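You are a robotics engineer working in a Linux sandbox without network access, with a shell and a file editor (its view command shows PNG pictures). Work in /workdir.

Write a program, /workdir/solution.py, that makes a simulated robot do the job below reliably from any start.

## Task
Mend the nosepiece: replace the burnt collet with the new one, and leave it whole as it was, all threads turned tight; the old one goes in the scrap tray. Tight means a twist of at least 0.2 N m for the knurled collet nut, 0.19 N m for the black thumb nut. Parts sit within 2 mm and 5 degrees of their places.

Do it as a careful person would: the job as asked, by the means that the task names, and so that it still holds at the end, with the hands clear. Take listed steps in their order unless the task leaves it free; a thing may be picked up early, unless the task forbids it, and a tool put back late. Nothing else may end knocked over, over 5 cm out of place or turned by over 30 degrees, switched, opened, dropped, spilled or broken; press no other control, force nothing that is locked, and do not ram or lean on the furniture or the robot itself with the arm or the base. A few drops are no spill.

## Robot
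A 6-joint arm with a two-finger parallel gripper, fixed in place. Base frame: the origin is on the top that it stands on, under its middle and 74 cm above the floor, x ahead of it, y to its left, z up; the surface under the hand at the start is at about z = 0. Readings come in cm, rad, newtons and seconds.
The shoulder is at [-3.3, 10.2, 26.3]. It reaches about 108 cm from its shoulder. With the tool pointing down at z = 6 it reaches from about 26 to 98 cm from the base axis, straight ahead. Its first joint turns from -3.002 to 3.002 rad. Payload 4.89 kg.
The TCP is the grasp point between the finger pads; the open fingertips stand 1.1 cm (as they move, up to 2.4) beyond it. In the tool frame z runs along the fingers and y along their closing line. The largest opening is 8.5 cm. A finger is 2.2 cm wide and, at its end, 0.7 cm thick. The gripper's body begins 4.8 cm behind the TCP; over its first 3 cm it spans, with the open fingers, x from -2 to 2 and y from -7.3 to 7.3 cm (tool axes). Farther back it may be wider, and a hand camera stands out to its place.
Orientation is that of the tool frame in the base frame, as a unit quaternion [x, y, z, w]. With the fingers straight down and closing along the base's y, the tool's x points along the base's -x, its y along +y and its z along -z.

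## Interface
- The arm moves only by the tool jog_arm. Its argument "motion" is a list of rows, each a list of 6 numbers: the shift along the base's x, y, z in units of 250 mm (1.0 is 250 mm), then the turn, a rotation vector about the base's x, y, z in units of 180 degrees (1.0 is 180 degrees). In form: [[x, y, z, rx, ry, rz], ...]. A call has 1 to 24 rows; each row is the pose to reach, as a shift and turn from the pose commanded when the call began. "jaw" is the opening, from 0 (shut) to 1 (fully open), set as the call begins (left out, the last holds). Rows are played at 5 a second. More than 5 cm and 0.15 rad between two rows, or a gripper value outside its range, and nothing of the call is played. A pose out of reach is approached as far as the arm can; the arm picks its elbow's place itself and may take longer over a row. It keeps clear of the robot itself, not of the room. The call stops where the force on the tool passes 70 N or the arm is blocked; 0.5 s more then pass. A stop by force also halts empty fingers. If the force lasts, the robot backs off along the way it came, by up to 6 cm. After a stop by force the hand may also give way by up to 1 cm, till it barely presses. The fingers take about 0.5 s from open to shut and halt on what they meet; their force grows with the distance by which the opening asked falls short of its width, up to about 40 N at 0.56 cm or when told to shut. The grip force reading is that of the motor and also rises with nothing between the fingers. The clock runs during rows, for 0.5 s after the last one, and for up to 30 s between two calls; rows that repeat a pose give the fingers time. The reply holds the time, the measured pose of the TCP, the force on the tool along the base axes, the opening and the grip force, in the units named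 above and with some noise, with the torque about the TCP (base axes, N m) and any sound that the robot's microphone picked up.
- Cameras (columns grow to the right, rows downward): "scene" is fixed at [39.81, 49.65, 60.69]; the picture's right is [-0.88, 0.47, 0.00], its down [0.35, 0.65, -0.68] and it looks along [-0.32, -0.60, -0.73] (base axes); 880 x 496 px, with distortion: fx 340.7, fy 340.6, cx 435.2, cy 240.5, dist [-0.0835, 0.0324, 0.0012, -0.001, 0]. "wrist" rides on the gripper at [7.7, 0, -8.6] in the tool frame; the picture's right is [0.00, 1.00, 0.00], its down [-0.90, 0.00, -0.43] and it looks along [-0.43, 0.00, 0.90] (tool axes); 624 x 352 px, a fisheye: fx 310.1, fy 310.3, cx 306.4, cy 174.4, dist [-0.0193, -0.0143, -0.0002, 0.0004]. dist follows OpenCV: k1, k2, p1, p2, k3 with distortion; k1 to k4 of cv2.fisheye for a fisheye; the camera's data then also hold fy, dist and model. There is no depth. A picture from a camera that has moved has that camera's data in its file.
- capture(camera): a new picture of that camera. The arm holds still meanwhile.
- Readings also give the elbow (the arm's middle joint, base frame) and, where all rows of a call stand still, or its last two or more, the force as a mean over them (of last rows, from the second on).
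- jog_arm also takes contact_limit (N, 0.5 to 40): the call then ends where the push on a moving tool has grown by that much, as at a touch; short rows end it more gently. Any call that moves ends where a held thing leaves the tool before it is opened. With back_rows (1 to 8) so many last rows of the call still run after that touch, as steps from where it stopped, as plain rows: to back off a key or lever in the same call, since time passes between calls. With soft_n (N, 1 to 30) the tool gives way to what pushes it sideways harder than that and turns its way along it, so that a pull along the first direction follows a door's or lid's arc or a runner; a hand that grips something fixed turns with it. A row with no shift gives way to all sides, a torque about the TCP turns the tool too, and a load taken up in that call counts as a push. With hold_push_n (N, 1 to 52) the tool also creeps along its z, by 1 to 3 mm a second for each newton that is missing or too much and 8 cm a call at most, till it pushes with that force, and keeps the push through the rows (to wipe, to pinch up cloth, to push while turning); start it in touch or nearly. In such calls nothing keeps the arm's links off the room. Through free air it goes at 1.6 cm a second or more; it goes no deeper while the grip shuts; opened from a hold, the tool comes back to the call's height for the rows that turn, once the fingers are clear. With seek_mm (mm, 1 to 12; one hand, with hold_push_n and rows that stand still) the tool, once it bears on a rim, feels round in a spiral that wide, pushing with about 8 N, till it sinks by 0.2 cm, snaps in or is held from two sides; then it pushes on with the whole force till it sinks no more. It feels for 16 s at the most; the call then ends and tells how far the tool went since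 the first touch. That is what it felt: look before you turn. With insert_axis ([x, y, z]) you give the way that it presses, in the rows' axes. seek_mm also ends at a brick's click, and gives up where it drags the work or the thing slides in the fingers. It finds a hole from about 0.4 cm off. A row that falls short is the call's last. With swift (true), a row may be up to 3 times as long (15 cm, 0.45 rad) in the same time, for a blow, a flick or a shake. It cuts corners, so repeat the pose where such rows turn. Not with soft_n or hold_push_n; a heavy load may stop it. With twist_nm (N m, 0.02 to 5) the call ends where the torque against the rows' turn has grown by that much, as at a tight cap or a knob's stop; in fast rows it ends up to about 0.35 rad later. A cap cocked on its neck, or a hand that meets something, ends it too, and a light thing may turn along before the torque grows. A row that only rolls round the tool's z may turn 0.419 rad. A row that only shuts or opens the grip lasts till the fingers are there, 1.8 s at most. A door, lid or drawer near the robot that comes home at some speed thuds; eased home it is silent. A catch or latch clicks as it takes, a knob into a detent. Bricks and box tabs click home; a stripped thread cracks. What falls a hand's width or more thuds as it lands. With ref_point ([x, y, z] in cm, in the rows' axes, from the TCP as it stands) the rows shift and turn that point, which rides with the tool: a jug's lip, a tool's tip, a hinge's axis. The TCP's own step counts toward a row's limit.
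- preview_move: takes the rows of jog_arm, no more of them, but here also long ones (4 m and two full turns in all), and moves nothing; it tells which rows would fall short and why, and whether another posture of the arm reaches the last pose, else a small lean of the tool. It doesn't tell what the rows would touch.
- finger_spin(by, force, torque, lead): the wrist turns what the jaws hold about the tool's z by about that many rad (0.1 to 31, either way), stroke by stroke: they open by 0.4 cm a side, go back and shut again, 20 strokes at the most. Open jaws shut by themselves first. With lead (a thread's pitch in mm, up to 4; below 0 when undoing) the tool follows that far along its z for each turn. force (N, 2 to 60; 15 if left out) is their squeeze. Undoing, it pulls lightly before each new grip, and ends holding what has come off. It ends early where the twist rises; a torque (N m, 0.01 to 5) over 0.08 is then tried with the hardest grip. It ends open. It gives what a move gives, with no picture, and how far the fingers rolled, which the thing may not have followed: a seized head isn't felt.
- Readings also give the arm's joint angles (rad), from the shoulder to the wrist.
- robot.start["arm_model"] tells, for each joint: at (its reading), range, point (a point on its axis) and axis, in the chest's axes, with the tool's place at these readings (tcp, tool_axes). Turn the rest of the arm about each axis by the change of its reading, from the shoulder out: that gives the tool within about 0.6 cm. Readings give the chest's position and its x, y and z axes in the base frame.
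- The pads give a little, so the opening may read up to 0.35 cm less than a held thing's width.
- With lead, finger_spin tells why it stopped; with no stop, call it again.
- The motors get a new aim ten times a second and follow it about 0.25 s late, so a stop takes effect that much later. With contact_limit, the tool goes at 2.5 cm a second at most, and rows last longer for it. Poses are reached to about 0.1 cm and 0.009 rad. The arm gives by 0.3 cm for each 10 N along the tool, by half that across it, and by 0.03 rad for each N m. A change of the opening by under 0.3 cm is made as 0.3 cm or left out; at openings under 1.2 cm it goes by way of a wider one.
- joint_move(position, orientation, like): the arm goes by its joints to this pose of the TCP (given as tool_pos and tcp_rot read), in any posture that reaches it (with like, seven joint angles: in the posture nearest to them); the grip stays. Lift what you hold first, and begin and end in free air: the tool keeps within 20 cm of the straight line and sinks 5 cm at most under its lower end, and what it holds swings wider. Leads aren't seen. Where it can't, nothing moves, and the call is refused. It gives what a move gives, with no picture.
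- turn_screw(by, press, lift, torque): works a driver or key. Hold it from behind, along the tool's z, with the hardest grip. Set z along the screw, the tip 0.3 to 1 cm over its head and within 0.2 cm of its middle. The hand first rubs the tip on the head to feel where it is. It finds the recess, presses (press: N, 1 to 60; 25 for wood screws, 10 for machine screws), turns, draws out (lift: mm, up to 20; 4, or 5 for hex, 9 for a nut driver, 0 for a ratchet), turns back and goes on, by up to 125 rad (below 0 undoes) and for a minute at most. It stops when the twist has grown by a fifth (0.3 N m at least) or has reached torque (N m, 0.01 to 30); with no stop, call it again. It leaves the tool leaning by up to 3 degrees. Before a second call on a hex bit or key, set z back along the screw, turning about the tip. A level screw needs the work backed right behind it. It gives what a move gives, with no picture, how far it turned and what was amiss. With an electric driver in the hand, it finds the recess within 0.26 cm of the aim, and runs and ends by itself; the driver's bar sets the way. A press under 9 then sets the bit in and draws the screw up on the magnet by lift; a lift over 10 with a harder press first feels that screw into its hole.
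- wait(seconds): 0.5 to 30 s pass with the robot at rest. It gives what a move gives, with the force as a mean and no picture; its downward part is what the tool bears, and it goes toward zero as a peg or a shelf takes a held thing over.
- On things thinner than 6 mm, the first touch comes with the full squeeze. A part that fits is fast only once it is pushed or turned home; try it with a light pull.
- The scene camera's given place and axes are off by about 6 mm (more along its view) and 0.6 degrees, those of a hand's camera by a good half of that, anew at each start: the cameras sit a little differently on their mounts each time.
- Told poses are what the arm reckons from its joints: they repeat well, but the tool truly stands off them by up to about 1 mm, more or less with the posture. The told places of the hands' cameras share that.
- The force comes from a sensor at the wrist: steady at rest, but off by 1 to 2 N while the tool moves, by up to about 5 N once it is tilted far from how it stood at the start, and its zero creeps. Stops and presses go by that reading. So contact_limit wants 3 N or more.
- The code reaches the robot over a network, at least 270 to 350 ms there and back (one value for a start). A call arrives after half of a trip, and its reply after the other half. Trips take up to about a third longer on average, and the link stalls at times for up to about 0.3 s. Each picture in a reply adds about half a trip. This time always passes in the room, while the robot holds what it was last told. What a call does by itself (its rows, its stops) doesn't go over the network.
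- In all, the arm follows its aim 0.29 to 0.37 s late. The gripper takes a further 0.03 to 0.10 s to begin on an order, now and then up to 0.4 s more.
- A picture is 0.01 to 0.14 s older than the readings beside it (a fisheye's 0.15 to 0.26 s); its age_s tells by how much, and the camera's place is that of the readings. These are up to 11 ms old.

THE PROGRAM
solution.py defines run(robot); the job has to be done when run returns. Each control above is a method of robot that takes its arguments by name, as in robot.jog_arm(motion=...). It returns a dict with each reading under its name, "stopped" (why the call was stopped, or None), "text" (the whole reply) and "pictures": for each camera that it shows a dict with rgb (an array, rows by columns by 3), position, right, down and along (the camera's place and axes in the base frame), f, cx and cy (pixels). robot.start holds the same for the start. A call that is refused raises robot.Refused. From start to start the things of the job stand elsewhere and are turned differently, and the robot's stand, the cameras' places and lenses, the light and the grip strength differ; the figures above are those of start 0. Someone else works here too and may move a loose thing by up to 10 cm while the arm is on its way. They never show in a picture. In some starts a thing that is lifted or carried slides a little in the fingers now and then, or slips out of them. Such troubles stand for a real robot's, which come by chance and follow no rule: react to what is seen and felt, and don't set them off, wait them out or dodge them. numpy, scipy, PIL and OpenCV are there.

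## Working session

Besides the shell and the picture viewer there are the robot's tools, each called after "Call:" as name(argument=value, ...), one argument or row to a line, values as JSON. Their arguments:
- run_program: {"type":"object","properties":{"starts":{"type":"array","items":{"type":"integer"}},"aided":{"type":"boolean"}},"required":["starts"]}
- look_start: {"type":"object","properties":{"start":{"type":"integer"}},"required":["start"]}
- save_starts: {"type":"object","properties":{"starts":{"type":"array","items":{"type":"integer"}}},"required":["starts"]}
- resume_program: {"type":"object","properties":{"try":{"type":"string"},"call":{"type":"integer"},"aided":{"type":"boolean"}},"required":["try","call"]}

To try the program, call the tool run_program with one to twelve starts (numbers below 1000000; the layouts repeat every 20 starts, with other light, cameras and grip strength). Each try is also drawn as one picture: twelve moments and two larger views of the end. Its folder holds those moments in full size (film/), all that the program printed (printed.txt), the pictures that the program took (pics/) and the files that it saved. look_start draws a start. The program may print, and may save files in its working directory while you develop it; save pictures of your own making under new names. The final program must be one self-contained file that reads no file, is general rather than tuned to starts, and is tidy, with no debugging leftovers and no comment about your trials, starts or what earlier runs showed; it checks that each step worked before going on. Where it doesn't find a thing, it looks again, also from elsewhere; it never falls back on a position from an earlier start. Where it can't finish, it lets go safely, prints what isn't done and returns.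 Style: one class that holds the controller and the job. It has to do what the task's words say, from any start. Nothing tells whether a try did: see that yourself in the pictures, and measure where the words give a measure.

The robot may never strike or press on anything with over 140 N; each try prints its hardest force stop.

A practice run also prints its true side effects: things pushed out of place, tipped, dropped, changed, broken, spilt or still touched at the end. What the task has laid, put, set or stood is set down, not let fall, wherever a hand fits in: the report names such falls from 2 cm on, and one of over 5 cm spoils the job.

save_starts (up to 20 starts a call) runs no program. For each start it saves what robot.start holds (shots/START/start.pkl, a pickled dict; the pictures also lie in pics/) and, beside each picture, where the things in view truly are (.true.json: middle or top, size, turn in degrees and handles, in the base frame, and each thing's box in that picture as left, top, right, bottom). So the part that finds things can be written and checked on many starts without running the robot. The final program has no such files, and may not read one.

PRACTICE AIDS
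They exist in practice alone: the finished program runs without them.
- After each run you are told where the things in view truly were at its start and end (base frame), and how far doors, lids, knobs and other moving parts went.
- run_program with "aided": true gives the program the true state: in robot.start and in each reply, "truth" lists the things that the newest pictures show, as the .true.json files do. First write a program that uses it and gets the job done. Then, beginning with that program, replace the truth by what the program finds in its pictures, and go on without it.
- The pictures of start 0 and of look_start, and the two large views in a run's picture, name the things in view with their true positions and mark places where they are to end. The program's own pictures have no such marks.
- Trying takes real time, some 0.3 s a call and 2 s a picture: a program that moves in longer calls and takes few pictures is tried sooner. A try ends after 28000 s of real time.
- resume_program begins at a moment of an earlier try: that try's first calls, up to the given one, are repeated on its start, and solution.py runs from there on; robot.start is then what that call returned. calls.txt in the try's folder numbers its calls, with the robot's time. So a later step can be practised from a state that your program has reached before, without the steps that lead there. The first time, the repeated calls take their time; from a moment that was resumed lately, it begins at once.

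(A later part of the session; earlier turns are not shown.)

View /workdir/viz/a.png

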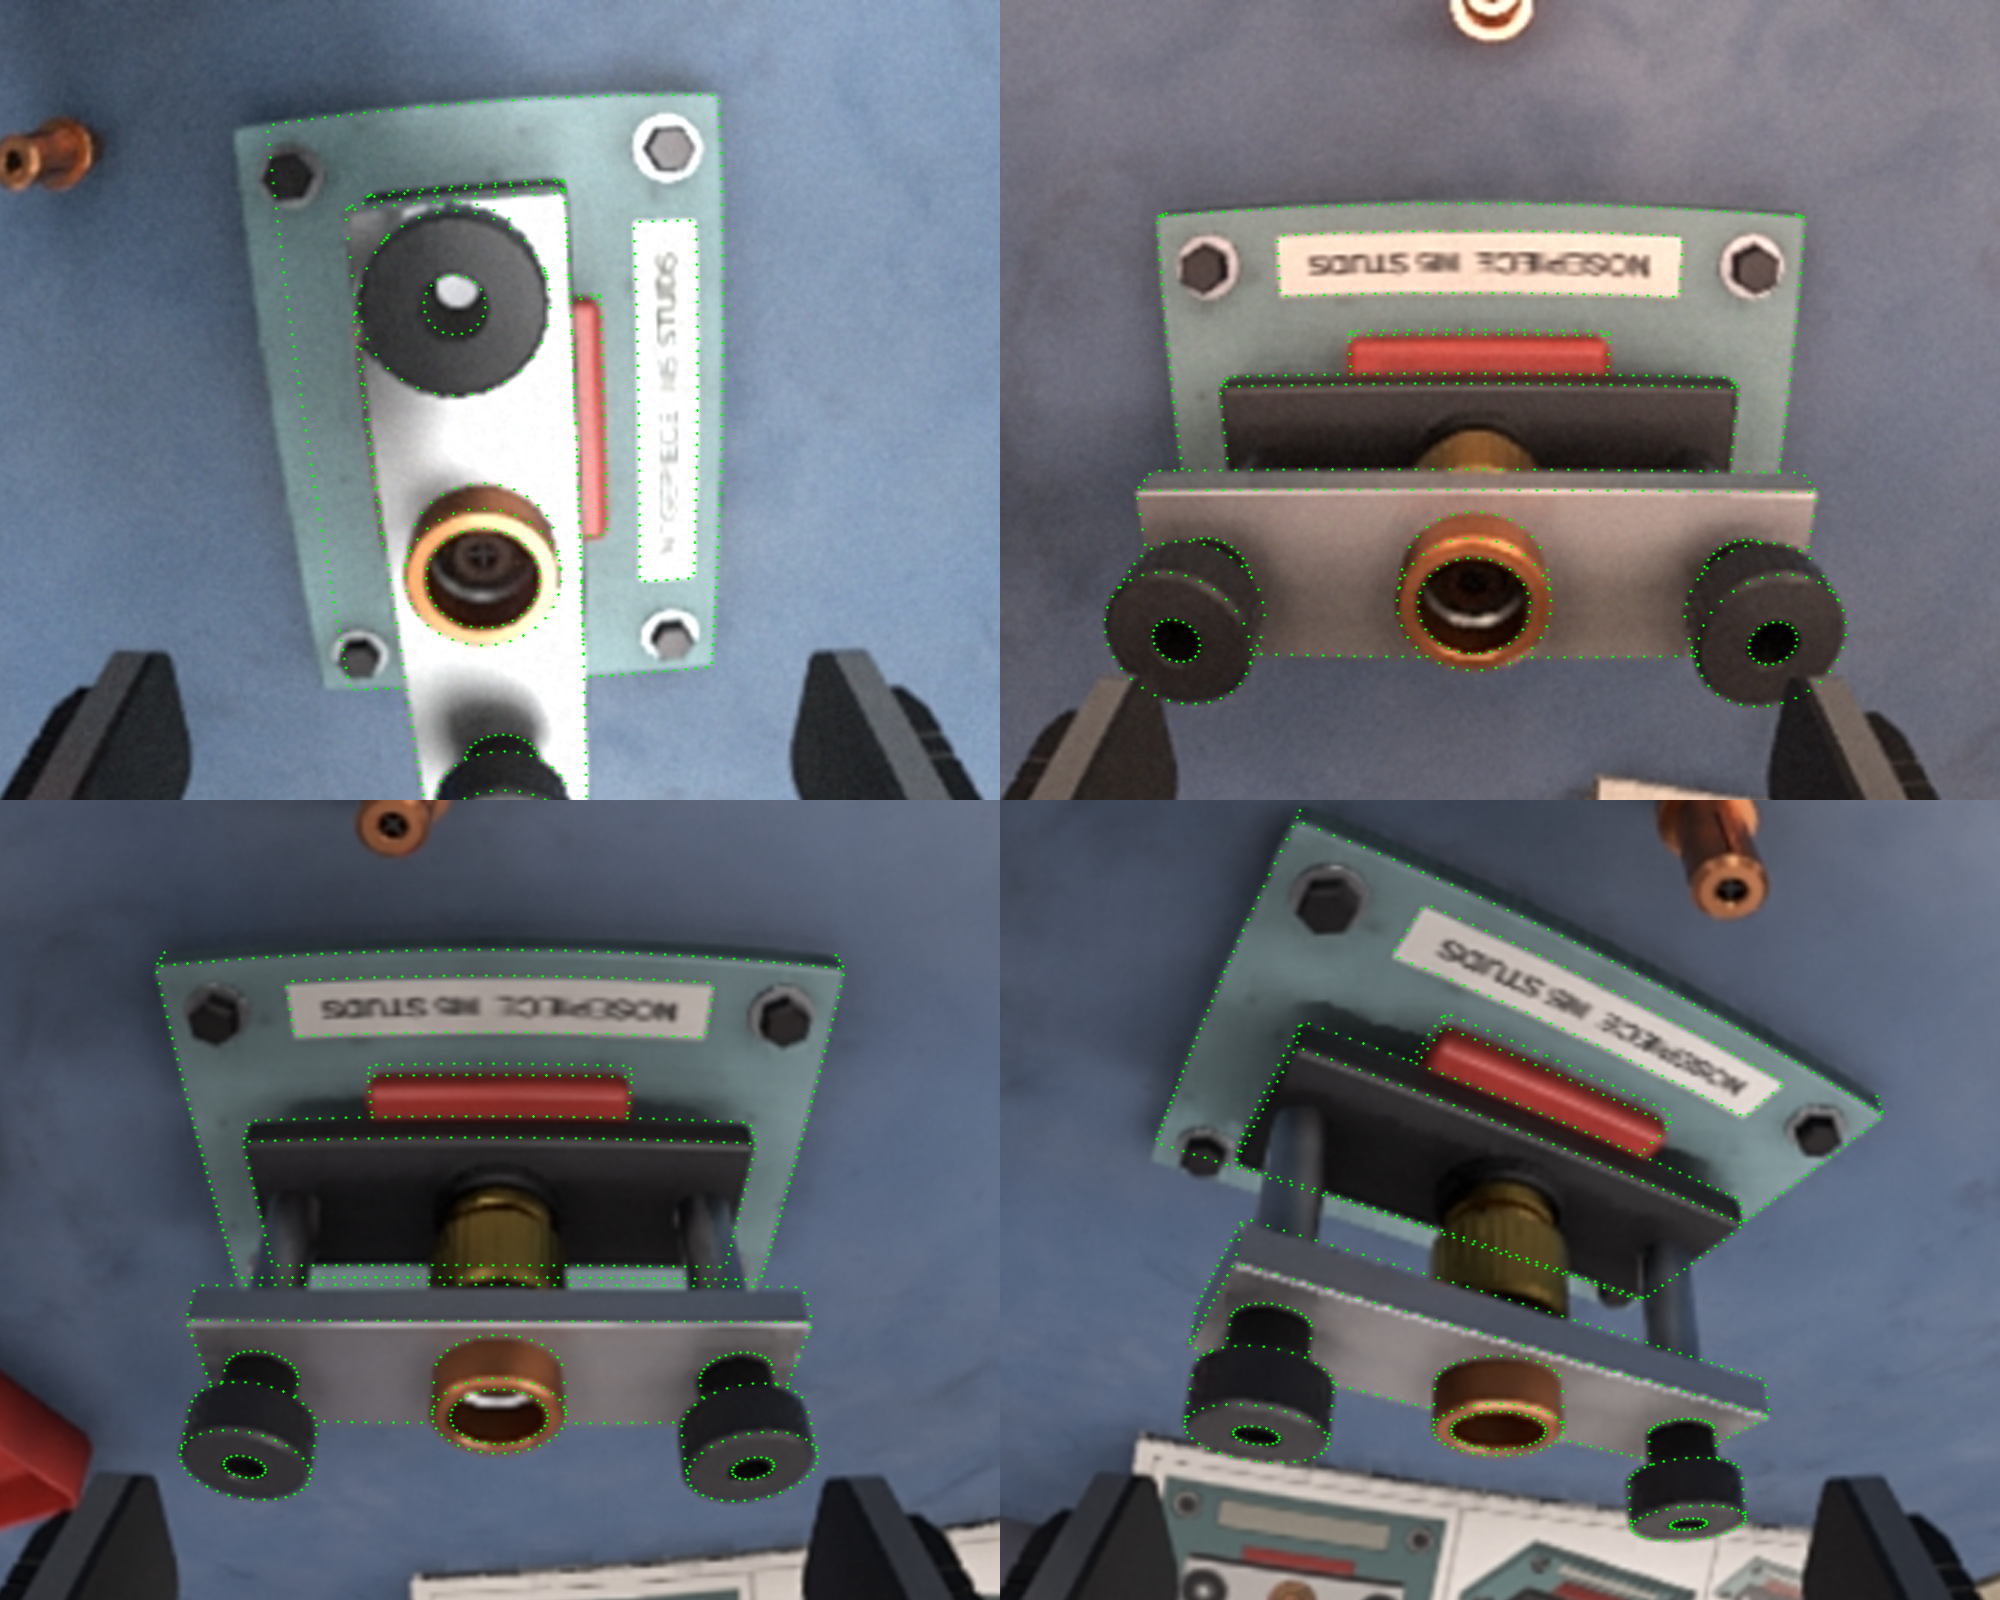

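```bash
cd /workdir; ls; ls runs; cat dev/base.py; cat dev/aided1.py
```

```text
dev
pics
runs
shots
solution.py
start0
viz
002_start1
003_start0
004_start0
005_start0
006_start0
007_start0
008_start0
009_start0
010_start0
011_start1
011_start2
011_start3
011_start4
011_start5
011_start7
import numpy as np, json, pickle
from scipy.spatial.transform import Rotation as Rot
def down(yaw_deg):
    return Rot.from_euler('z',yaw_deg,degrees=True)*Rot.from_quat([0,1,0,0])
class B:
    def __init__(s,robot):
        s.r=robot; s.last=robot.start
        s.p=np.array(robot.start['tool_pos'],float); s.R=Rot.from_quat(robot.start['tcp_rot']); s.n=0
    def go(s,p=None,R=None,step=4.0,astep=0.13,hold=0,**kw):
        p=s.p if p is None else np.array(p,float); R=s.R if R is None else R
        d=p-s.p; rv=(R*s.R.inv()).as_rotvec()
        n=max(1,int(np.ceil(max(np.linalg.norm(d)/step,np.linalg.norm(rv)/astep))))
        done=0
        while done<n:
            k=min(24-hold,n-done)
            rows=[list(d*(i+1)/n/25)+list(rv*(i+1)/n/np.pi) for i in range(k)]
            if done+k==n: rows+= [rows[-1]]*hold
            s.last=s.r.jog_arm(motion=rows,**kw); done+=k
            if s.last['stopped']:
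                m=np.array(s.last['tool_pos'])
                f=np.clip((m-s.p)@d/max(d@d,1e-9),0,1)
                s.p=s.p+f*d; s.R=Rot.from_rotvec(rv*f)*s.R
                return s.last
        s.p=p; s.R=R
        return s.last
    def sync(s):
        s.p=np.array(s.last['tool_pos'],float); s.R=Rot.from_quat(s.last['tcp_rot'])
    def cam(s,target,dist,az,el,**kw):
        tilt=64.3-el
        R=Rot.from_euler('z',az,degrees=True)*Rot.from_euler('y',-tilt,degrees=True)*Rot.from_quat([0,1,0,0])
        al=R.apply([-0.433,0,0.901]); c=np.array(target)-al*dist
        return s.go(c-R.apply([7.7,0,-8.6]),R,**kw)
    def snap(s,cam='wrist'):
        r=s.r.capture(camera=cam); s.n+=1
        return r
    def brief(s,tag='',r=None):
        r=r or s.last
        Rm=Rot.from_quat(r['tcp_rot']); z=Rm.apply([0,0,1]); x=Rm.apply([-1,0,0])
        f=r.get('mean force',r['contact_force'])
        extra=[l for l in r['text'].split('\n') if not l.startswith(('joint','elbow','chest','clock','tool_pos','tcp_rot','contact_f','mean f','wrist_t','gripper_w','grip_f'))]
        print('%-9s t%.0f p%s c%s yaw%.1f tilt(%.1f,%.1f) F%s T%s w%.2f %s'%(tag,r['clock'],r['tool_pos'],np.round(s.p,2).tolist(),np.degrees(np.arctan2(x[1],x[0])),np.degrees(z[0]),np.degrees(z[1]),np.round(f,1).tolist(),r['wrist_torque'],r['gripper_width'],' '.join(extra)[:150]))
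    def truth(s,*names):
        r=s.snap()
        print('     T',' ; '.join('%s %s y%s t%s z%s'%(t['name'][:9],t.get('centre'),t.get('yaw'),t.get('tilt'),t.get('foot_top_z')) for t in r.get('truth',[]) if any(n in t['name'] for n in names)))
    def jaw(s,w,hold=1):
        s.last=s.r.jog_arm(motion=[[0]*6]*hold,jaw=float(np.clip(w/8.5,0,1))); return s.last
    def spin(s,**kw):
        s.last=s.r.finger_spin(**kw); s.sync(); s.brief('spin '+str(kw)); return s.last
    def q6(s): return s.last['joint angles'][6]
    def roll(s,ang,dz=0.0,step=0.41,hold=0,**kw):
        n=max(1,int(np.ceil(abs(ang)/step)))
        rows=[[0,0,dz*(i+1)/n/25,0,0,ang*(i+1)/n/np.pi] for i in range(n)]
        rows+=[rows[-1]]*hold
        q0=s.q6()
        s.last=s.r.jog_arm(motion=rows,**kw)
        f=1.0
        if s.last['stopped']: f=np.clip((q0-s.q6())/ang,0,1)
        s.p=s.p+[0,0,dz*f]; s.R=Rot.from_euler('z',ang*f)*s.R
        return s.last
    def face(s,yaw):
        q=s.last['joint angles']; want=(q[0]-np.radians(yaw)+np.pi)%(2*np.pi)-np.pi
        s.roll(s.q6()-want); s.go(R=down(yaw))
    def undo(s,w,lead=0.125,lim=2.7,name='nut',first=True):
        for k in range(12):
            s.roll(s.q6()-lim,jaw=(w+1.0)/8.5)
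            if s.last['stopped']: s.brief('back')
            s.jaw(0,1); s.brief('shut')
            if k==0 and first:
                for i in range(6):
                    s.roll(0.01,hold=3); s.brief('  creep')
            a=s.q6()+lim
            s.roll(a,dz=a/6.283*lead)
            if s.last['stopped']: s.brief('turn')
            s.go(s.p+[0,0,0.3],hold=3); s.brief('pull')
            s.truth(name)
            if s.last['mean force'][2]>-2.5: return
            s.go(s.p-[0,0,0.3])
            s.jaw(w+1.0,1)
    def put(s,x,y,z0,w,name):
        s.go([x,y,z0]); s.go([x,y,z0-2],step=0.2,contact_limit=4); s.brief('down'); s.jaw(w); s.go(s.p+[0,0,12]); s.truth(name)
import numpy as np, json, pickle
from scipy.spatial.transform import Rotation as Rot
def down(yaw_deg):
    return Rot.from_euler('z',yaw_deg,degrees=True)*Rot.from_quat([0,1,0,0])
class B:
    def __init__(s,robot):
        s.r=robot; s.last=robot.start
        s.p=np.array(robot.start['tool_pos'],float); s.R=Rot.from_quat(robot.start['tcp_rot']); s.n=0
    def go(s,p=None,R=None,step=4.0,astep=0.13,hold=0,**kw):
        p=s.p if p is None else np.array(p,float); R=s.R if R is None else R
        d=p-s.p; rv=(R*s.R.inv()).as_rotvec()
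        n=max(1,int(np.ceil(max(np.linalg.norm(d)/step,np.linalg.norm(rv)/astep))))
        done=0
        while done<n:
            k=min(24-hold,n-done)
            rows=[list(d*(i+1)/n/25)+list(rv*(i+1)/n/np.pi) for i in range(k)]
            if done+k==n: rows+= [rows[-1]]*hold
            s.last=s.r.jog_arm(motion=rows,**kw); done+=k
            if s.last['stopped']:
                m=np.array(s.last['tool_pos'])
                f=np.clip((m-s.p)@d/max(d@d,1e-9),0,1)
                s.p=s.p+f*d; s.R=Rot.from_rotvec(rv*f)*s.R
                return s.last
        s.p=p; s.R=R
        return s.last
    def sync(s):
        s.p=np.array(s.last['tool_pos'],float); s.R=Rot.from_quat(s.last['tcp_rot'])
    def cam(s,target,dist,az,el,**kw):
        tilt=64.3-el
        R=Rot.from_euler('z',az,degrees=True)*Rot.from_euler('y',-tilt,degrees=True)*Rot.from_quat([0,1,0,0])
        al=R.apply([-0.433,0,0.901]); c=np.array(target)-al*dist
        return s.go(c-R.apply([7.7,0,-8.6]),R,**kw)
    def snap(s,cam='wrist'):
        r=s.r.capture(camera=cam); s.n+=1
        return r
    def brief(s,tag='',r=None):
        r=r or s.last
        Rm=Rot.from_quat(r['tcp_rot']); z=Rm.apply([0,0,1]); x=Rm.apply([-1,0,0])
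        f=r.get('mean force',r['contact_force'])
        extra=[l for l in r['text'].split('\n') if not l.startswith(('joint','elbow','chest','clock','tool_pos','tcp_rot','contact_f','mean f','wrist_t','gripper_w','grip_f'))]
        print('%-9s t%.0f p%s c%s yaw%.1f tilt(%.1f,%.1f) F%s T%s w%.2f %s'%(tag,r['clock'],r['tool_pos'],np.round(s.p,2).tolist(),np.degrees(np.arctan2(x[1],x[0])),np.degrees(z[0]),np.degrees(z[1]),np.round(f,1).tolist(),r['wrist_torque'],r['gripper_width'],' '.join(extra)[:150]))
    def truth(s,*names):
        r=s.snap()
        print('     T',' ; '.join('%s %s y%s t%s z%s'%(t['name'][:9],t.get('centre'),t.get('yaw'),t.get('tilt'),t.get('foot_top_z')) for t in r.get('truth',[]) if any(n in t['name'] for n in names)))
    def jaw(s,w,hold=1):
        s.last=s.r.jog_arm(motion=[[0]*6]*hold,jaw=float(np.clip(w/8.5,0,1))); return s.last
    def spin(s,**kw):
        s.last=s.r.finger_spin(**kw); s.sync(); s.brief('spin '+str(kw)); return s.last
    def q6(s): return s.last['joint angles'][6]
    def roll(s,ang,dz=0.0,step=0.41,hold=0,**kw):
        n=max(1,int(np.ceil(abs(ang)/step)))
        rows=[[0,0,dz*(i+1)/n/25,0,0,ang*(i+1)/n/np.pi] for i in range(n)]
        rows+=[rows[-1]]*hold
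        q0=s.q6()
        s.last=s.r.jog_arm(motion=rows,**kw)
        f=1.0
        if s.last['stopped']: f=np.clip((q0-s.q6())/ang,0,1)
        s.p=s.p+[0,0,dz*f]; s.R=Rot.from_euler('z',ang*f)*s.R
        return s.last
    def face(s,yaw):
        q=s.last['joint angles']; want=(q[0]-np.radians(yaw)+np.pi)%(2*np.pi)-np.pi
        s.roll(s.q6()-want); s.go(R=down(yaw))
    def undo(s,w,lead=0.125,lim=2.7,name='nut',first=True):
        for k in range(12):
            s.roll(s.q6()-lim,jaw=(w+1.0)/8.5)
            if s.last['stopped']: s.brief('back')
            s.jaw(0,1); s.brief('shut')
            if k==0 and first:
                for i in range(6):
                    s.roll(0.01,hold=3); s.brief('  creep')
            a=s.q6()+lim
            s.roll(a,dz=a/6.283*lead)
            if s.last['stopped']: s.brief('turn')
            s.go(s.p+[0,0,0.3],hold=3); s.brief('pull')
            s.truth(name)
            if s.last['mean force'][2]>-2.5: return
            s.go(s.p-[0,0,0.3])
            s.jaw(w+1.0,1)
    def put(s,x,y,z0,w,name):
        s.go([x,y,z0]); s.go([x,y,z0-2],step=0.2,contact_limit=4); s.brief('down'); s.jaw(w); s.go(s.p+[0,0,12]); s.truth(name)
SZ={'new collet':(1.2,4.7),'black thumb nut':(2.6,3.15),'knurled collet nut':(3.0,2.75),'aluminium foot':(3.4,2.52)}
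class J(B):
    def look(s,tag,cam='wrist'):
        r=s.snap(cam); s.log.append(dict(tag=tag,pic=r['pictures'][cam],truth=r['truth'],last={k:v for k,v in s.last.items() if k not in('pictures','truth')},cmd=s.p.copy()))
        pickle.dump(s.log[-1],open('v%03d.pkl'%len(s.log),'wb'))
        return r['truth']
    def get(s,T,name,near):
        c=[t for t in T if t['name']==name]
        return min(c,key=lambda t:np.linalg.norm(np.array(t['centre'])-near)) if c else None
    def inhand(s,name,tag):
        t=s.get(s.look(tag+':'+name),name,s.p)
        if t is None: print('   hand',tag,name,'NOT SEEN w',s.last['gripper_width']); return None
        o=Rot.from_quat(s.last['tcp_rot']).inv().apply(np.array(t['centre'])-s.last['tool_pos'])
        print('   hand',tag,name,np.round(o,2),'tilt',t['tilt'],'w',s.last['gripper_width'],'t',s.last['clock'],s.last['stopped'] or ''); return o
    def carry(s,name,xy,yaw=None):
        s.go([*s.p[:2],14.5]); 
        if s.last['stopped']: s.brief('LIFT')
        s.inhand(name,'lifted')
        if yaw is not None: s.face(yaw)
        s.go([*xy,14.5])
        if s.last['stopped']: s.brief('CARRY')
        o=s.inhand(name,'carried')
        if s.last['gripper_width']<0.5: 
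            s.look('lost'); print(s.look('lost','scene')); raise RuntimeError('lost')
        return o
    def park(s,name,xy,w,z):
        s.carry(name,xy,s.yaw); s.go([*xy,z+1.2]); s.go([*xy,z-1],step=0.25,contact_limit=4); s.inhand(name,'down'); s.jaw(w+1.3); s.go([*xy,13]); s.look('parked:'+name)
    def pick(s,name,near):
        w,z=SZ[name]; s.face(s.yaw)
        for i in range(3):
            s.go([*near[:2],13],jaw=(w+1.6)/8.5); t=s.get(s.look('over:'+name),name,near)
            if t is None: t=s.get(s.look('scene','scene'),name,near)
            moved=np.linalg.norm(np.array(t['centre'][:2])-near[:2]); near=np.array(t['centre'])
            if moved>0.3: print('   MOVED',name,moved,t); continue
            if t['tilt']>10: raise RuntimeError('lying')
            s.go([*near[:2],z],hold=1); t=s.get(s.look('at:'+name),name,near)
            if t is None or np.linalg.norm(np.array(t['centre'])-near)>0.3: print('   MOVED late',name,t); s.go([*s.p[:2],13]); continue
            s.jaw(0); s.inhand(name,'gripped'); return
    def unscrew(s,name,xy,w,z,lead):
        s.go([*xy,14.5],jaw=(w+1.1)/8.5); s.go([*xy,z],hold=1); s.look('at:'+name)
        for k in range(10):
            s.roll(s.q6()-2.8,jaw=(w+1.0)/8.5); s.jaw(0); a=s.q6()+2.8
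            s.roll(a,dz=a/6.283*lead)
            if k<2: continue
            s.go(s.p+[0,0,0.3],hold=2)
            if s.last['mean force'][2]>-2.5: break
            s.go(s.p-[0,0,0.3])
        s.brief('off %d'%k); s.inhand(name,'off')
    def insert(s,name,xy,z0,z1):
        o=s.carry(name,xy); o=s.R.apply(o); p=np.array(xy)-o[:2]*(np.abs(o[:2])>0.07)
        s.go([*p,z0],hold=1); s.inhand(name,'above'); s.go([*p,z1],step=0.2,contact_limit=6); s.brief('touch')
        r=s.r.jog_arm(motion=[[0]*6]*3,hold_push_n=8,seek_mm=3) if s.p[2]>z1+0.75 else None
        if r: s.last=r; s.sync(); s.brief('seek'); print(r['text'][-300:])
        s.inhand(name,'in')
    def screw(s,name,xy,w,lead):
        s.go(s.p-[0,0,0.15]); s.roll(s.q6()+2.8)
        for k in range(9):
            a=s.q6()-2.8
            s.roll(a,dz=a/6.283*lead,twist_nm=0.12)
            if s.last['stopped']: break
            s.jaw(w+1); s.go([*xy,s.last['tool_pos'][2]]); s.roll(s.q6()+2.8); s.jaw(0)
        s.brief('snug %d'%k); s.jaw(w+1); s.roll(s.q6()+1.0); s.jaw(0); T=[]
        for i in range(12):
            s.roll(-0.08); T.append(s.last['wrist_torque'][2])
        print('   torque',T,'grip',s.last['grip_force']); s.jaw(w+1); s.go([*xy,14.5]); s.look('tight')
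def run(robot):
    b=J(robot); b.log=[]; T=robot.start['truth']
    f=b.get(T,'aluminium foot',0); c=np.array(f['centre'][:2]); a=np.radians(f['yaw']); u=np.array([np.cos(a),np.sin(a)]); v=np.array([u[1],-u[0]])
    b.yaw=f['yaw']%360 if False else np.degrees(np.arctan2(*(u*np.sign(u@c))[::-1]))
    new=np.array(b.get(T,'new collet',0)['centre'])
    b.go([*b.p[:2],38]); b.go([*c,38]); b.face(b.yaw); b.look('high'); b.look('high','scene')
    for k,(yaw,z) in enumerate([(90,28),(0,20),(-90,28),(180,20),(-90,13),(0,13),(90,13)]):
        b.go([*c,max(z,b.p[2])]); b.face(b.yaw+yaw); b.go([*c,z],hold=1); b.look('cal')
    spots=[c+u*i+v*j for j in (13,20,27) for i in (0,-7,7)]; spots=[p for p in spots if np.linalg.norm(p-new[:2])>7]
    fs=[c+v*j+u*i for j in (-10,28) for i in (0,)]; fs=[p for p in fs if np.linalg.norm(p-new[:2])>9][0]
    for i in (0,1):
        b.unscrew('black thumb nut',c+u*4.8*(2*i-1),2.6,10.7,0.125); b.park('black thumb nut',spots[i],2.6,3.15)
    b.go([*b.p[:2],14.5]); b.go([*c,14.5],jaw=4.8/8.5); b.look('over:foot'); b.go([*c,9.1],hold=1); b.jaw(0); b.inhand('aluminium foot','gripped'); b.park('aluminium foot',fs,3.4,2.5)
    b.unscrew('knurled collet nut',c,3.0,7.0,0.15); b.park('knurled collet nut',spots[2],3.0,2.75)
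    b.go([*c,14.5],jaw=2.6/8.5); b.look('over:burnt'); b.go([*c,8.3],hold=1); b.jaw(0); b.inhand('burnt collet','gripped')
    tr=[t for t in T if t['name']=='gun scrap'][0]['top'][:2]
    b.carry('burnt collet',tr); t2=[t for t in b.look('tray') if t['name']=='gun scrap'][0]['top'][:2]
    if t2!=tr: print('   TRAY MOVED',tr,t2)
    b.park('burnt collet',t2,1.2,5.1)
    b.pick('new collet',new); b.insert('new collet',c,10.3,8.0); b.jaw(2.6); b.go([*c,14.5]); b.look('collet in')
    b.pick('knurled collet nut',np.array([*spots[2],1])); b.insert('knurled collet nut',c,11,7.0); b.screw('knurled collet nut',c,3.0,0.15)
    b.pick('aluminium foot',np.array([*fs,1])); b.insert('aluminium foot',c,11.2,8.8); b.jaw(4.8); b.go([*c,14.5]); b.look('foot on')
    for i in (0,1):
        p=c+u*4.8*(2*i-1)
        b.pick('black thumb nut',np.array([*spots[i],1])); b.insert('black thumb nut',p,12.3,11.0); b.screw('black thumb nut',p,2.6,0.125)
    b.go([*c,22]); b.look('end')
```

```bash
cd /workdir; cat dev/vis.py; cat dev/geo.py; cat dev/logs.py; cat dev/camlib.py; cat dev/sheet.py
```

```text
import cv2
import numpy as np
from scipy.spatial.transform import Rotation

UP = np.array([0.0, 0.0, 1.0])


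def frame(position=(0, 0, 0), turn=(0, 0, 0)):
    """A pose as a 4x4 matrix; turn is a rotation vector or a rotation matrix."""
    pose = np.eye(4)
    turn = np.asarray(turn, float)
    pose[:3, :3] = turn if turn.ndim == 2 else cv2.Rodrigues(turn)[0]
    pose[:3, 3] = position
    return pose


def moved(pose, points):
    return np.asarray(points, float) @ pose[:3, :3].T + pose[:3, 3]


def unit(vectors):
    return vectors / (np.linalg.norm(vectors, axis=-1, keepdims=True) + 1e-12)


def circle(radius, x=0.0, y=0.0):
    angles = np.linspace(0, 2 * np.pi, 32 if radius > 0.7 else 20, endpoint=False)
    return np.c_[x + radius * np.cos(angles), y + radius * np.sin(angles)]


def oblong(x0, x1, y0, y1):
    return np.array([[x0, y0], [x1, y0], [x1, y1], [x0, y1]], float)


def edge_rows(start, end, face_a, face_b, sharp):
    """Samples along one edge: point, direction, both faces' normals, sharpness."""
    count = max(1, round(np.linalg.norm(end - start) / 0.3))
    return [np.r_[start + (end - start) * (i + 0.5) / count, unit(end - start), face_a, face_b, sharp]
            for i in range(count)]


def solid(outline, z0, z1, paint=None, taper=1.0, rims=(True, True)):
    """A convex prism, narrowing by taper towards its top."""
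    middle = outline.mean(0)
    low = np.c_[outline, np.full(len(outline), z0)]
    high = np.c_[middle + (outline - middle) * taper, np.full(len(outline), z1)]
    low_next, high_next = np.roll(low, -1, 0), np.roll(high, -1, 0)
    sides = unit(np.cross(low_next - low, high - low))
    edges = []
    for i, side in enumerate(sides):
        edges += edge_rows(low[i], high[i], sides[i - 1], side, len(outline) < 8)
        if rims[0]:
            edges += edge_rows(low[i], low_next[i], side, -UP, rims[0] is True)
        if rims[1]:
            edges += edge_rows(high[i], high_next[i], side, UP, rims[1] is True)
    planes = np.r_[np.c_[sides, -(sides * low).sum(1)], [[0, 0, -1, z0], [0, 0, 1, -z1]]]
    return {"edges": np.array(edges), "planes": planes, "paint": paint, "corners": np.r_[low, high]}


def mark(outline, z, facing=1):
    """The outline of a hole or a label on a level face."""
    ring = np.c_[outline, np.full(len(outline), z)]
    rows = [edge_rows(a, b, facing * UP, facing * UP, True) for a, b in zip(ring, np.roll(ring, -1, 0))]
    return {"edges": np.vstack(rows)}


def placed(shape, pose):
    """A shape (a list of solids and marks) at a pose."""
    result = []
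    for piece in shape:
        edges = piece["edges"].copy()
        edges[:, :12] = (edges[:, :12].reshape(-1, 3) @ pose[:3, :3].T).reshape(-1, 12)
        edges[:, :3] += pose[:3, 3]
        piece = dict(piece, edges=edges)
        if "planes" in piece:
            piece.update(planes=piece["planes"] @ np.linalg.inv(pose), corners=moved(pose, piece["corners"]))
        result.append(piece)
    return result


def hidden(shape, points, eye):
    """Which of the points the shape's solids hide from the eye."""
    result = np.zeros(len(points), bool)
    for piece in shape:
        if "planes" in piece:
            planes = piece["planes"]
            here = points @ planes[:, :3].T + planes[:, 3] + 0.01
            slope = (eye - points) @ planes[:, :3].T + 1e-12
            cut = -here / slope
            enter = np.where(slope < 0, cut, 0).max(1)
            leave = np.where(slope > 0, cut, 1).min(1)
            result |= leave > np.maximum(enter, 0)
    return result


def project(view, points):
    local = (points - view["pose"][:3, 3]) @ view["pose"][:3, :3]
    k = view["dist"]
    if view["model"] == "fisheye":
        off = np.hypot(local[..., 0], local[..., 1]) + 1e-12
        angle = np.arctan2(off, local[..., 2])
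        a2 = np.minimum(angle, 1.3) ** 2
        flat = local[..., :2] * (angle * (1 + a2 * (k[0] + a2 * (k[1] + a2 * (k[2] + a2 * k[3])))) / off)[..., None]
    else:
        flat = local[..., :2] / np.maximum(local[..., 2:], 1e-3)
        x, y = flat[..., 0], flat[..., 1]
        r2 = np.minimum(x * x + y * y, 4.0)
        gain = 1 + r2 * (k[0] + r2 * (k[1] + r2 * k[4])) + 2 * k[2] * y + 2 * k[3] * x
        flat = np.stack([x * gain + k[3] * r2, y * gain + k[2] * r2], -1)
    return flat * view["focal"] + view["centre"]


def in_picture(view, pixels, margin=3):
    height, width = view["image"].shape[:2]
    return ((pixels >= margin) & (pixels < np.array([width, height]) - 1 - margin)).all(-1)


def sample(image, pixels):
    flat = np.clip(pixels, -9, 9999).reshape(-1, pixels.shape[-2], 2).astype(np.float32)
    values = cv2.remap(image, flat, None, cv2.INTER_LINEAR, borderMode=cv2.BORDER_CONSTANT)
    return values.reshape(pixels.shape[:-1] + image.shape[2:])


def visible_edges(view, shape, pose, screens=()):
    """Edge samples that the view shows: their places on the shape, pixels and normals in the picture."""
    rows = np.vstack([piece["edges"] for piece in shape])
    eye = moved(np.linalg.inv(pose), view["pose"][:3, 3])
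    sight = unit(eye - rows[:, :3])
    front_a, front_b = (sight * rows[:, 6:9]).sum(1), (sight * rows[:, 9:12]).sum(1)
    keep = np.where(rows[:, 12] > 0, np.maximum(front_a, front_b) > 0.08, front_a * front_b < 0)
    index = np.flatnonzero(keep)
    index = index[~hidden(shape, rows[index, :3], eye)]
    index = index[~hidden([*screens, *view["screens"]], moved(pose, rows[index, :3]), view["pose"][:3, 3])]
    pixels = project(view, moved(pose, rows[index, :3]))
    along = project(view, moved(pose, rows[index, :3] + 0.05 * rows[index, 3:6])) - pixels
    keep = in_picture(view, pixels)
    return rows[index[keep], :3], pixels[keep], unit(along[keep] @ [[0, 1], [-1, 0]]), index[keep]


def edge_search(view, pixels, normals, reach):
    """The offset along each normal to the likeliest edge, and that edge's strength."""
    steps = np.arange(-reach - 1.0, reach + 1.01, 0.5)
    line = pixels[:, None] + steps[:, None] * normals[:, None]
    beside = normals[:, None, ::-1] * [1, -1]
    profile = sum(sample(view["image"], line + k * beside) for k in (-1, 0, 1)) / 3
    strength = np.linalg.norm(profile[:, 2:] - profile[:, :-2], axis=2)
    left, middle, right = strength[:, :-2], strength[:, 1:-1], strength[:, 2:]
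    steps = steps[2:-2]
    score = np.where((middle >= left) & (middle > right), np.sqrt(middle) * np.exp(-(steps / reach) ** 2), 0)
    best = np.arange(len(pixels)), score.argmax(1)
    shift = 0.25 * (left - right)[best] / np.minimum((left - 2 * middle + right)[best], -1e-6)
    found = score[best] > 0
    return np.where(found, steps[best[1]] + shift, 0), np.where(found, middle[best], 0)
import sys,pickle; sys.path.insert(0,'dev')
from vis import *; from logs import *
def mkview(p):
    A=np.c_[p['right'],p['down'],p['along']]; U,_,V=np.linalg.svd(A)
    img=cv2.GaussianBlur(np.sqrt(p['rgb'].astype(np.float32)/255+0.02),(0,0),0.6)
    return dict(told=frame(p['position'],U@V),pose=frame(p['position'],U@V),dist=np.array(p['dist']),model=p['model'],focal=np.array([p['f'],p['fy']]),centre=np.array([p['cx'],p['cy']]),image=img,rgb=p['rgb'],screens=[])
def draw(view,shape,pose,s=3,col=(0,255,0),im=None):
    if im is None: im=cv2.resize(view['rgb'][:,:,::-1],None,fx=s,fy=s,interpolation=cv2.INTER_CUBIC)
    _,px,n,_=visible_edges(view,shape,pose)
    for p in px: cv2.circle(im,tuple(np.round(((p+.5)*s-.5)*8).astype(int)),6,col,-1,cv2.LINE_AA,3)
    return im
D0=dict(px=7.6,py0=-5.7,py1=4.5,pz=0.6,lx=4.6,ly0=-5.1,ly1=-3.7,bx=6.35,by0=-4.5,by1=3.3,wr=0.75,wz=0.7,rx=3.0,ry=2.7,rz=1.3,kx=5.8,ky=1.9,kz=2.2,kz0=1.5,
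  fx=6.0,fy=1.7,fz0=6.6,fz1=7.5,ro=1.2,ri=0.95,rz1=8.5,nr=1.3,nh=0.45,nz0=8.6,nz1=9.7,nk=0.8,lr=0.6)
def full(d):
    S=[solid(oblong(-d['px'],d['px'],d['py0'],d['py1']),0,d['pz'],rims=(False,True)),mark(oblong(-d['lx'],d['lx'],d['ly0'],d['ly1']),d['pz']+.02),
      solid(oblong(-d['rx'],d['rx'],-d['ry'],d['ry']),d['pz'],d['rz']),solid(oblong(-d['kx'],d['kx'],-d['ky'],d['ky']),d['kz0'],d['kz']),
      solid(oblong(-d['fx'],d['fx'],-d['fy'],d['fy']),d['fz0'],d['fz1']),solid(circle(d['ro']),d['fz1'],d['rz1']),mark(circle(d['ri']),d['rz1'])]
    for sx in(-1,1):
        S+=[solid(circle(d['nr'],sx*4.8),d['nz0'],d['nz1']),mark(circle(d['nh'],sx*4.8),d['nz1']),solid(circle(d['nk'],sx*4.8),d['fz1'],d['nz0'])]
        for y in(d['by0'],d['by1']): S.append(mark(circle(d['wr'],sx*d['bx'],y),d['wz']))
    return S
def rows(S): return np.vstack([p['edges'] for p in S])[:,:3]
def bundle(sets,build,d,free,reaches,fitf=False,verbose=True):
    # sets: dict(views, pose0, x(6 cam + 3 fixture + f))
    for reach in reaches:
        S=build(d); R0=rows(S); dR=[]
        for k in free:
            r=rows(build({**d,k:d[k]+1e-4})); dR.append((r-R0)/1e-4)
        J=[];E=[];W=[]; n=len(free)
        for si,s in enumerate(sets):
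            for v in s['views']:
                def setup(x):
                    v['pose']=v['told']@frame(x[:3],x[3:6]); v.setdefault('f0',v['focal'].copy()); v['focal']=v['f0']*(1+x[9]); return s['pose0']@frame([x[6],x[7],0],[0,0,x[8]])
                pose=setup(s['x']); P,px,nr,idx=visible_edges(v,S,pose); off,st=edge_search(v,px,nr,reach)
                j=np.zeros((len(P),n+10*len(sets)))
                for k in range(n): j[:,k]=((project(v,moved(pose,P+dR[k][idx]*1e-3))-px)*nr).sum(1)/1e-3
                for k in range(10 if fitf else 9):
                    x=s['x'].copy(); x[k]+=1e-4; q=setup(x); j[:,n+10*si+k]=((project(v,moved(q,P))-px)*nr).sum(1)/1e-4
                setup(s['x']); J.append(j);E.append(off);W.append(np.clip(st/0.04,0,1)**2)
        J=np.vstack(J);E=np.concatenate(E);W=np.concatenate(W); dx=np.zeros(J.shape[1])
        for _ in range(5):
            w=W/(1+((E-J@dx)/(0.2*reach))**2)
            dx=np.linalg.solve((J.T*w)@J+np.eye(len(dx))*3,(J.T*w)@E)
        for k in range(n): d[free[k]]+=dx[k]
        for si,s in enumerate(sets): s['x']=s['x']+dx[n+10*si:n+10*si+10]
    if verbose: print('median |res|',np.median(np.abs(E[W>.5])),'frac<.7',np.mean((np.abs(E)<.7)&(W>.3)))
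def getsets():
    sets=[]
    for s in (1,2,3,4,5,7):
        L=logs(f'runs/011_start{s}'); f=[t for l in L[:3] for t in l['truth'] if t['name']=='aluminium foot'][0]
        sets.append(dict(s=s,views=[mkview(l['pic']) for l in L if l['tag']=='cal'],pose0=frame([*f['centre'][:2],0],[0,0,np.radians(f['yaw'])]),x=np.zeros(10)))
    from camlib import load
    sets.append(dict(s=0,views=[mkview(load('runs/003_start0/pics/%03d_wrist.png'%i)) for i in (2,5,7,10,12,15,35)],pose0=frame([75,10,0],[0,0,np.pi]),x=np.zeros(10)))
    return sets
if __name__=='__main__':
    np.set_printoptions(precision=3,suppress=True,linewidth=160)
    sets=getsets(); d=dict(D0)
    bundle(sets,full,d,[],[9,9,7,5,4,3]); free=[k for k in d if k not in('fz1','nz1','fz0')]
    bundle(sets,full,d,free,[4,4,3,3,2,2,2])
    print({k:round(float(v),2) for k,v in d.items()})
    for s in sets: print(s['s'],s['x'])
    pickle.dump((d,{s['s']:s['x'] for s in sets}),open('dev/cal.pkl','wb'))
    ims=[]
    for s,i in((sets[0],5),(sets[2],4),(sets[-1],3),(sets[-1],4)):
        x=s['x']; ims.append(draw(s['views'][i],full(d),s['pose0']@frame([x[6],x[7],0],[0,0,x[8]]))[:800,420:1420])
    cv2.imwrite('viz/a.png',np.vstack([np.hstack(ims[:2]),np.hstack(ims[2:])]))
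    bundle(sets,full,d,[],[2,2,2,2],fitf=True)
    for s in sets: print(s['s'],s['x'])
import pickle,glob
def logs(run): return [pickle.load(open(f,'rb')) for f in sorted(glob.glob(run+'/v*.pkl'))]
import json,cv2,numpy as np
def load(f):
    d=json.load(open(f[:-4]+'.json'))
    for k in ('position','right','down','along','dist'): d[k]=np.array(d[k],float)
    d['rgb']=cv2.imread(f)[:,:,::-1].copy(); return d
def ray(d,u,v):
    x=(u-d['cx'])/d['f']; y=(v-d['cy'])/d['fy']; r=np.hypot(x,y); t=r; k=d['dist']
    for _ in range(10): t=r/(1+k[0]*t**2+k[1]*t**4+k[2]*t**6+k[3]*t**8)
    return d['right']*x/r*np.sin(t)+d['down']*y/r*np.sin(t)+d['along']*np.cos(t)
def tri(obs):
    A=np.zeros((3,3));b=np.zeros(3)
    for d,u,v in obs:
        r=ray(d,u,v); M=np.eye(3)-np.outer(r,r); A+=M; b+=M@d['position']
    return np.linalg.solve(A,b)
import sys,cv2,numpy as np,glob
def sheet(files,out,cols=2,scale=1.5,crop=None):
    ims=[]
    for f in files:
        im=cv2.imread(f)
        if crop: im=im[crop[1]:crop[3],crop[0]:crop[2]]
        im=cv2.resize(im,None,fx=scale,fy=scale,interpolation=cv2.INTER_CUBIC)
        cv2.putText(im,'/'.join(f.split('/')[-3::2])[:-4],(5,18),0,0.55,(0,255,255),1); ims.append(im)
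    h=max(i.shape[0] for i in ims); w=max(i.shape[1] for i in ims)
    ims=[cv2.copyMakeBorder(i,0,h-i.shape[0],0,w-i.shape[1],0) for i in ims]
    while len(ims)%cols: ims.append(ims[0]*0)
    cv2.imwrite(out,np.vstack([np.hstack(ims[i:i+cols]) for i in range(0,len(ims),cols)]))
if __name__=='__main__':
    out=sys.argv[1]; cols=int(sys.argv[2]); sc=float(sys.argv[3]); crop=None if sys.argv[4]=='-' else list(map(int,sys.argv[4].split(',')))
    sheet(sys.argv[5:],out,cols,sc,crop)
```

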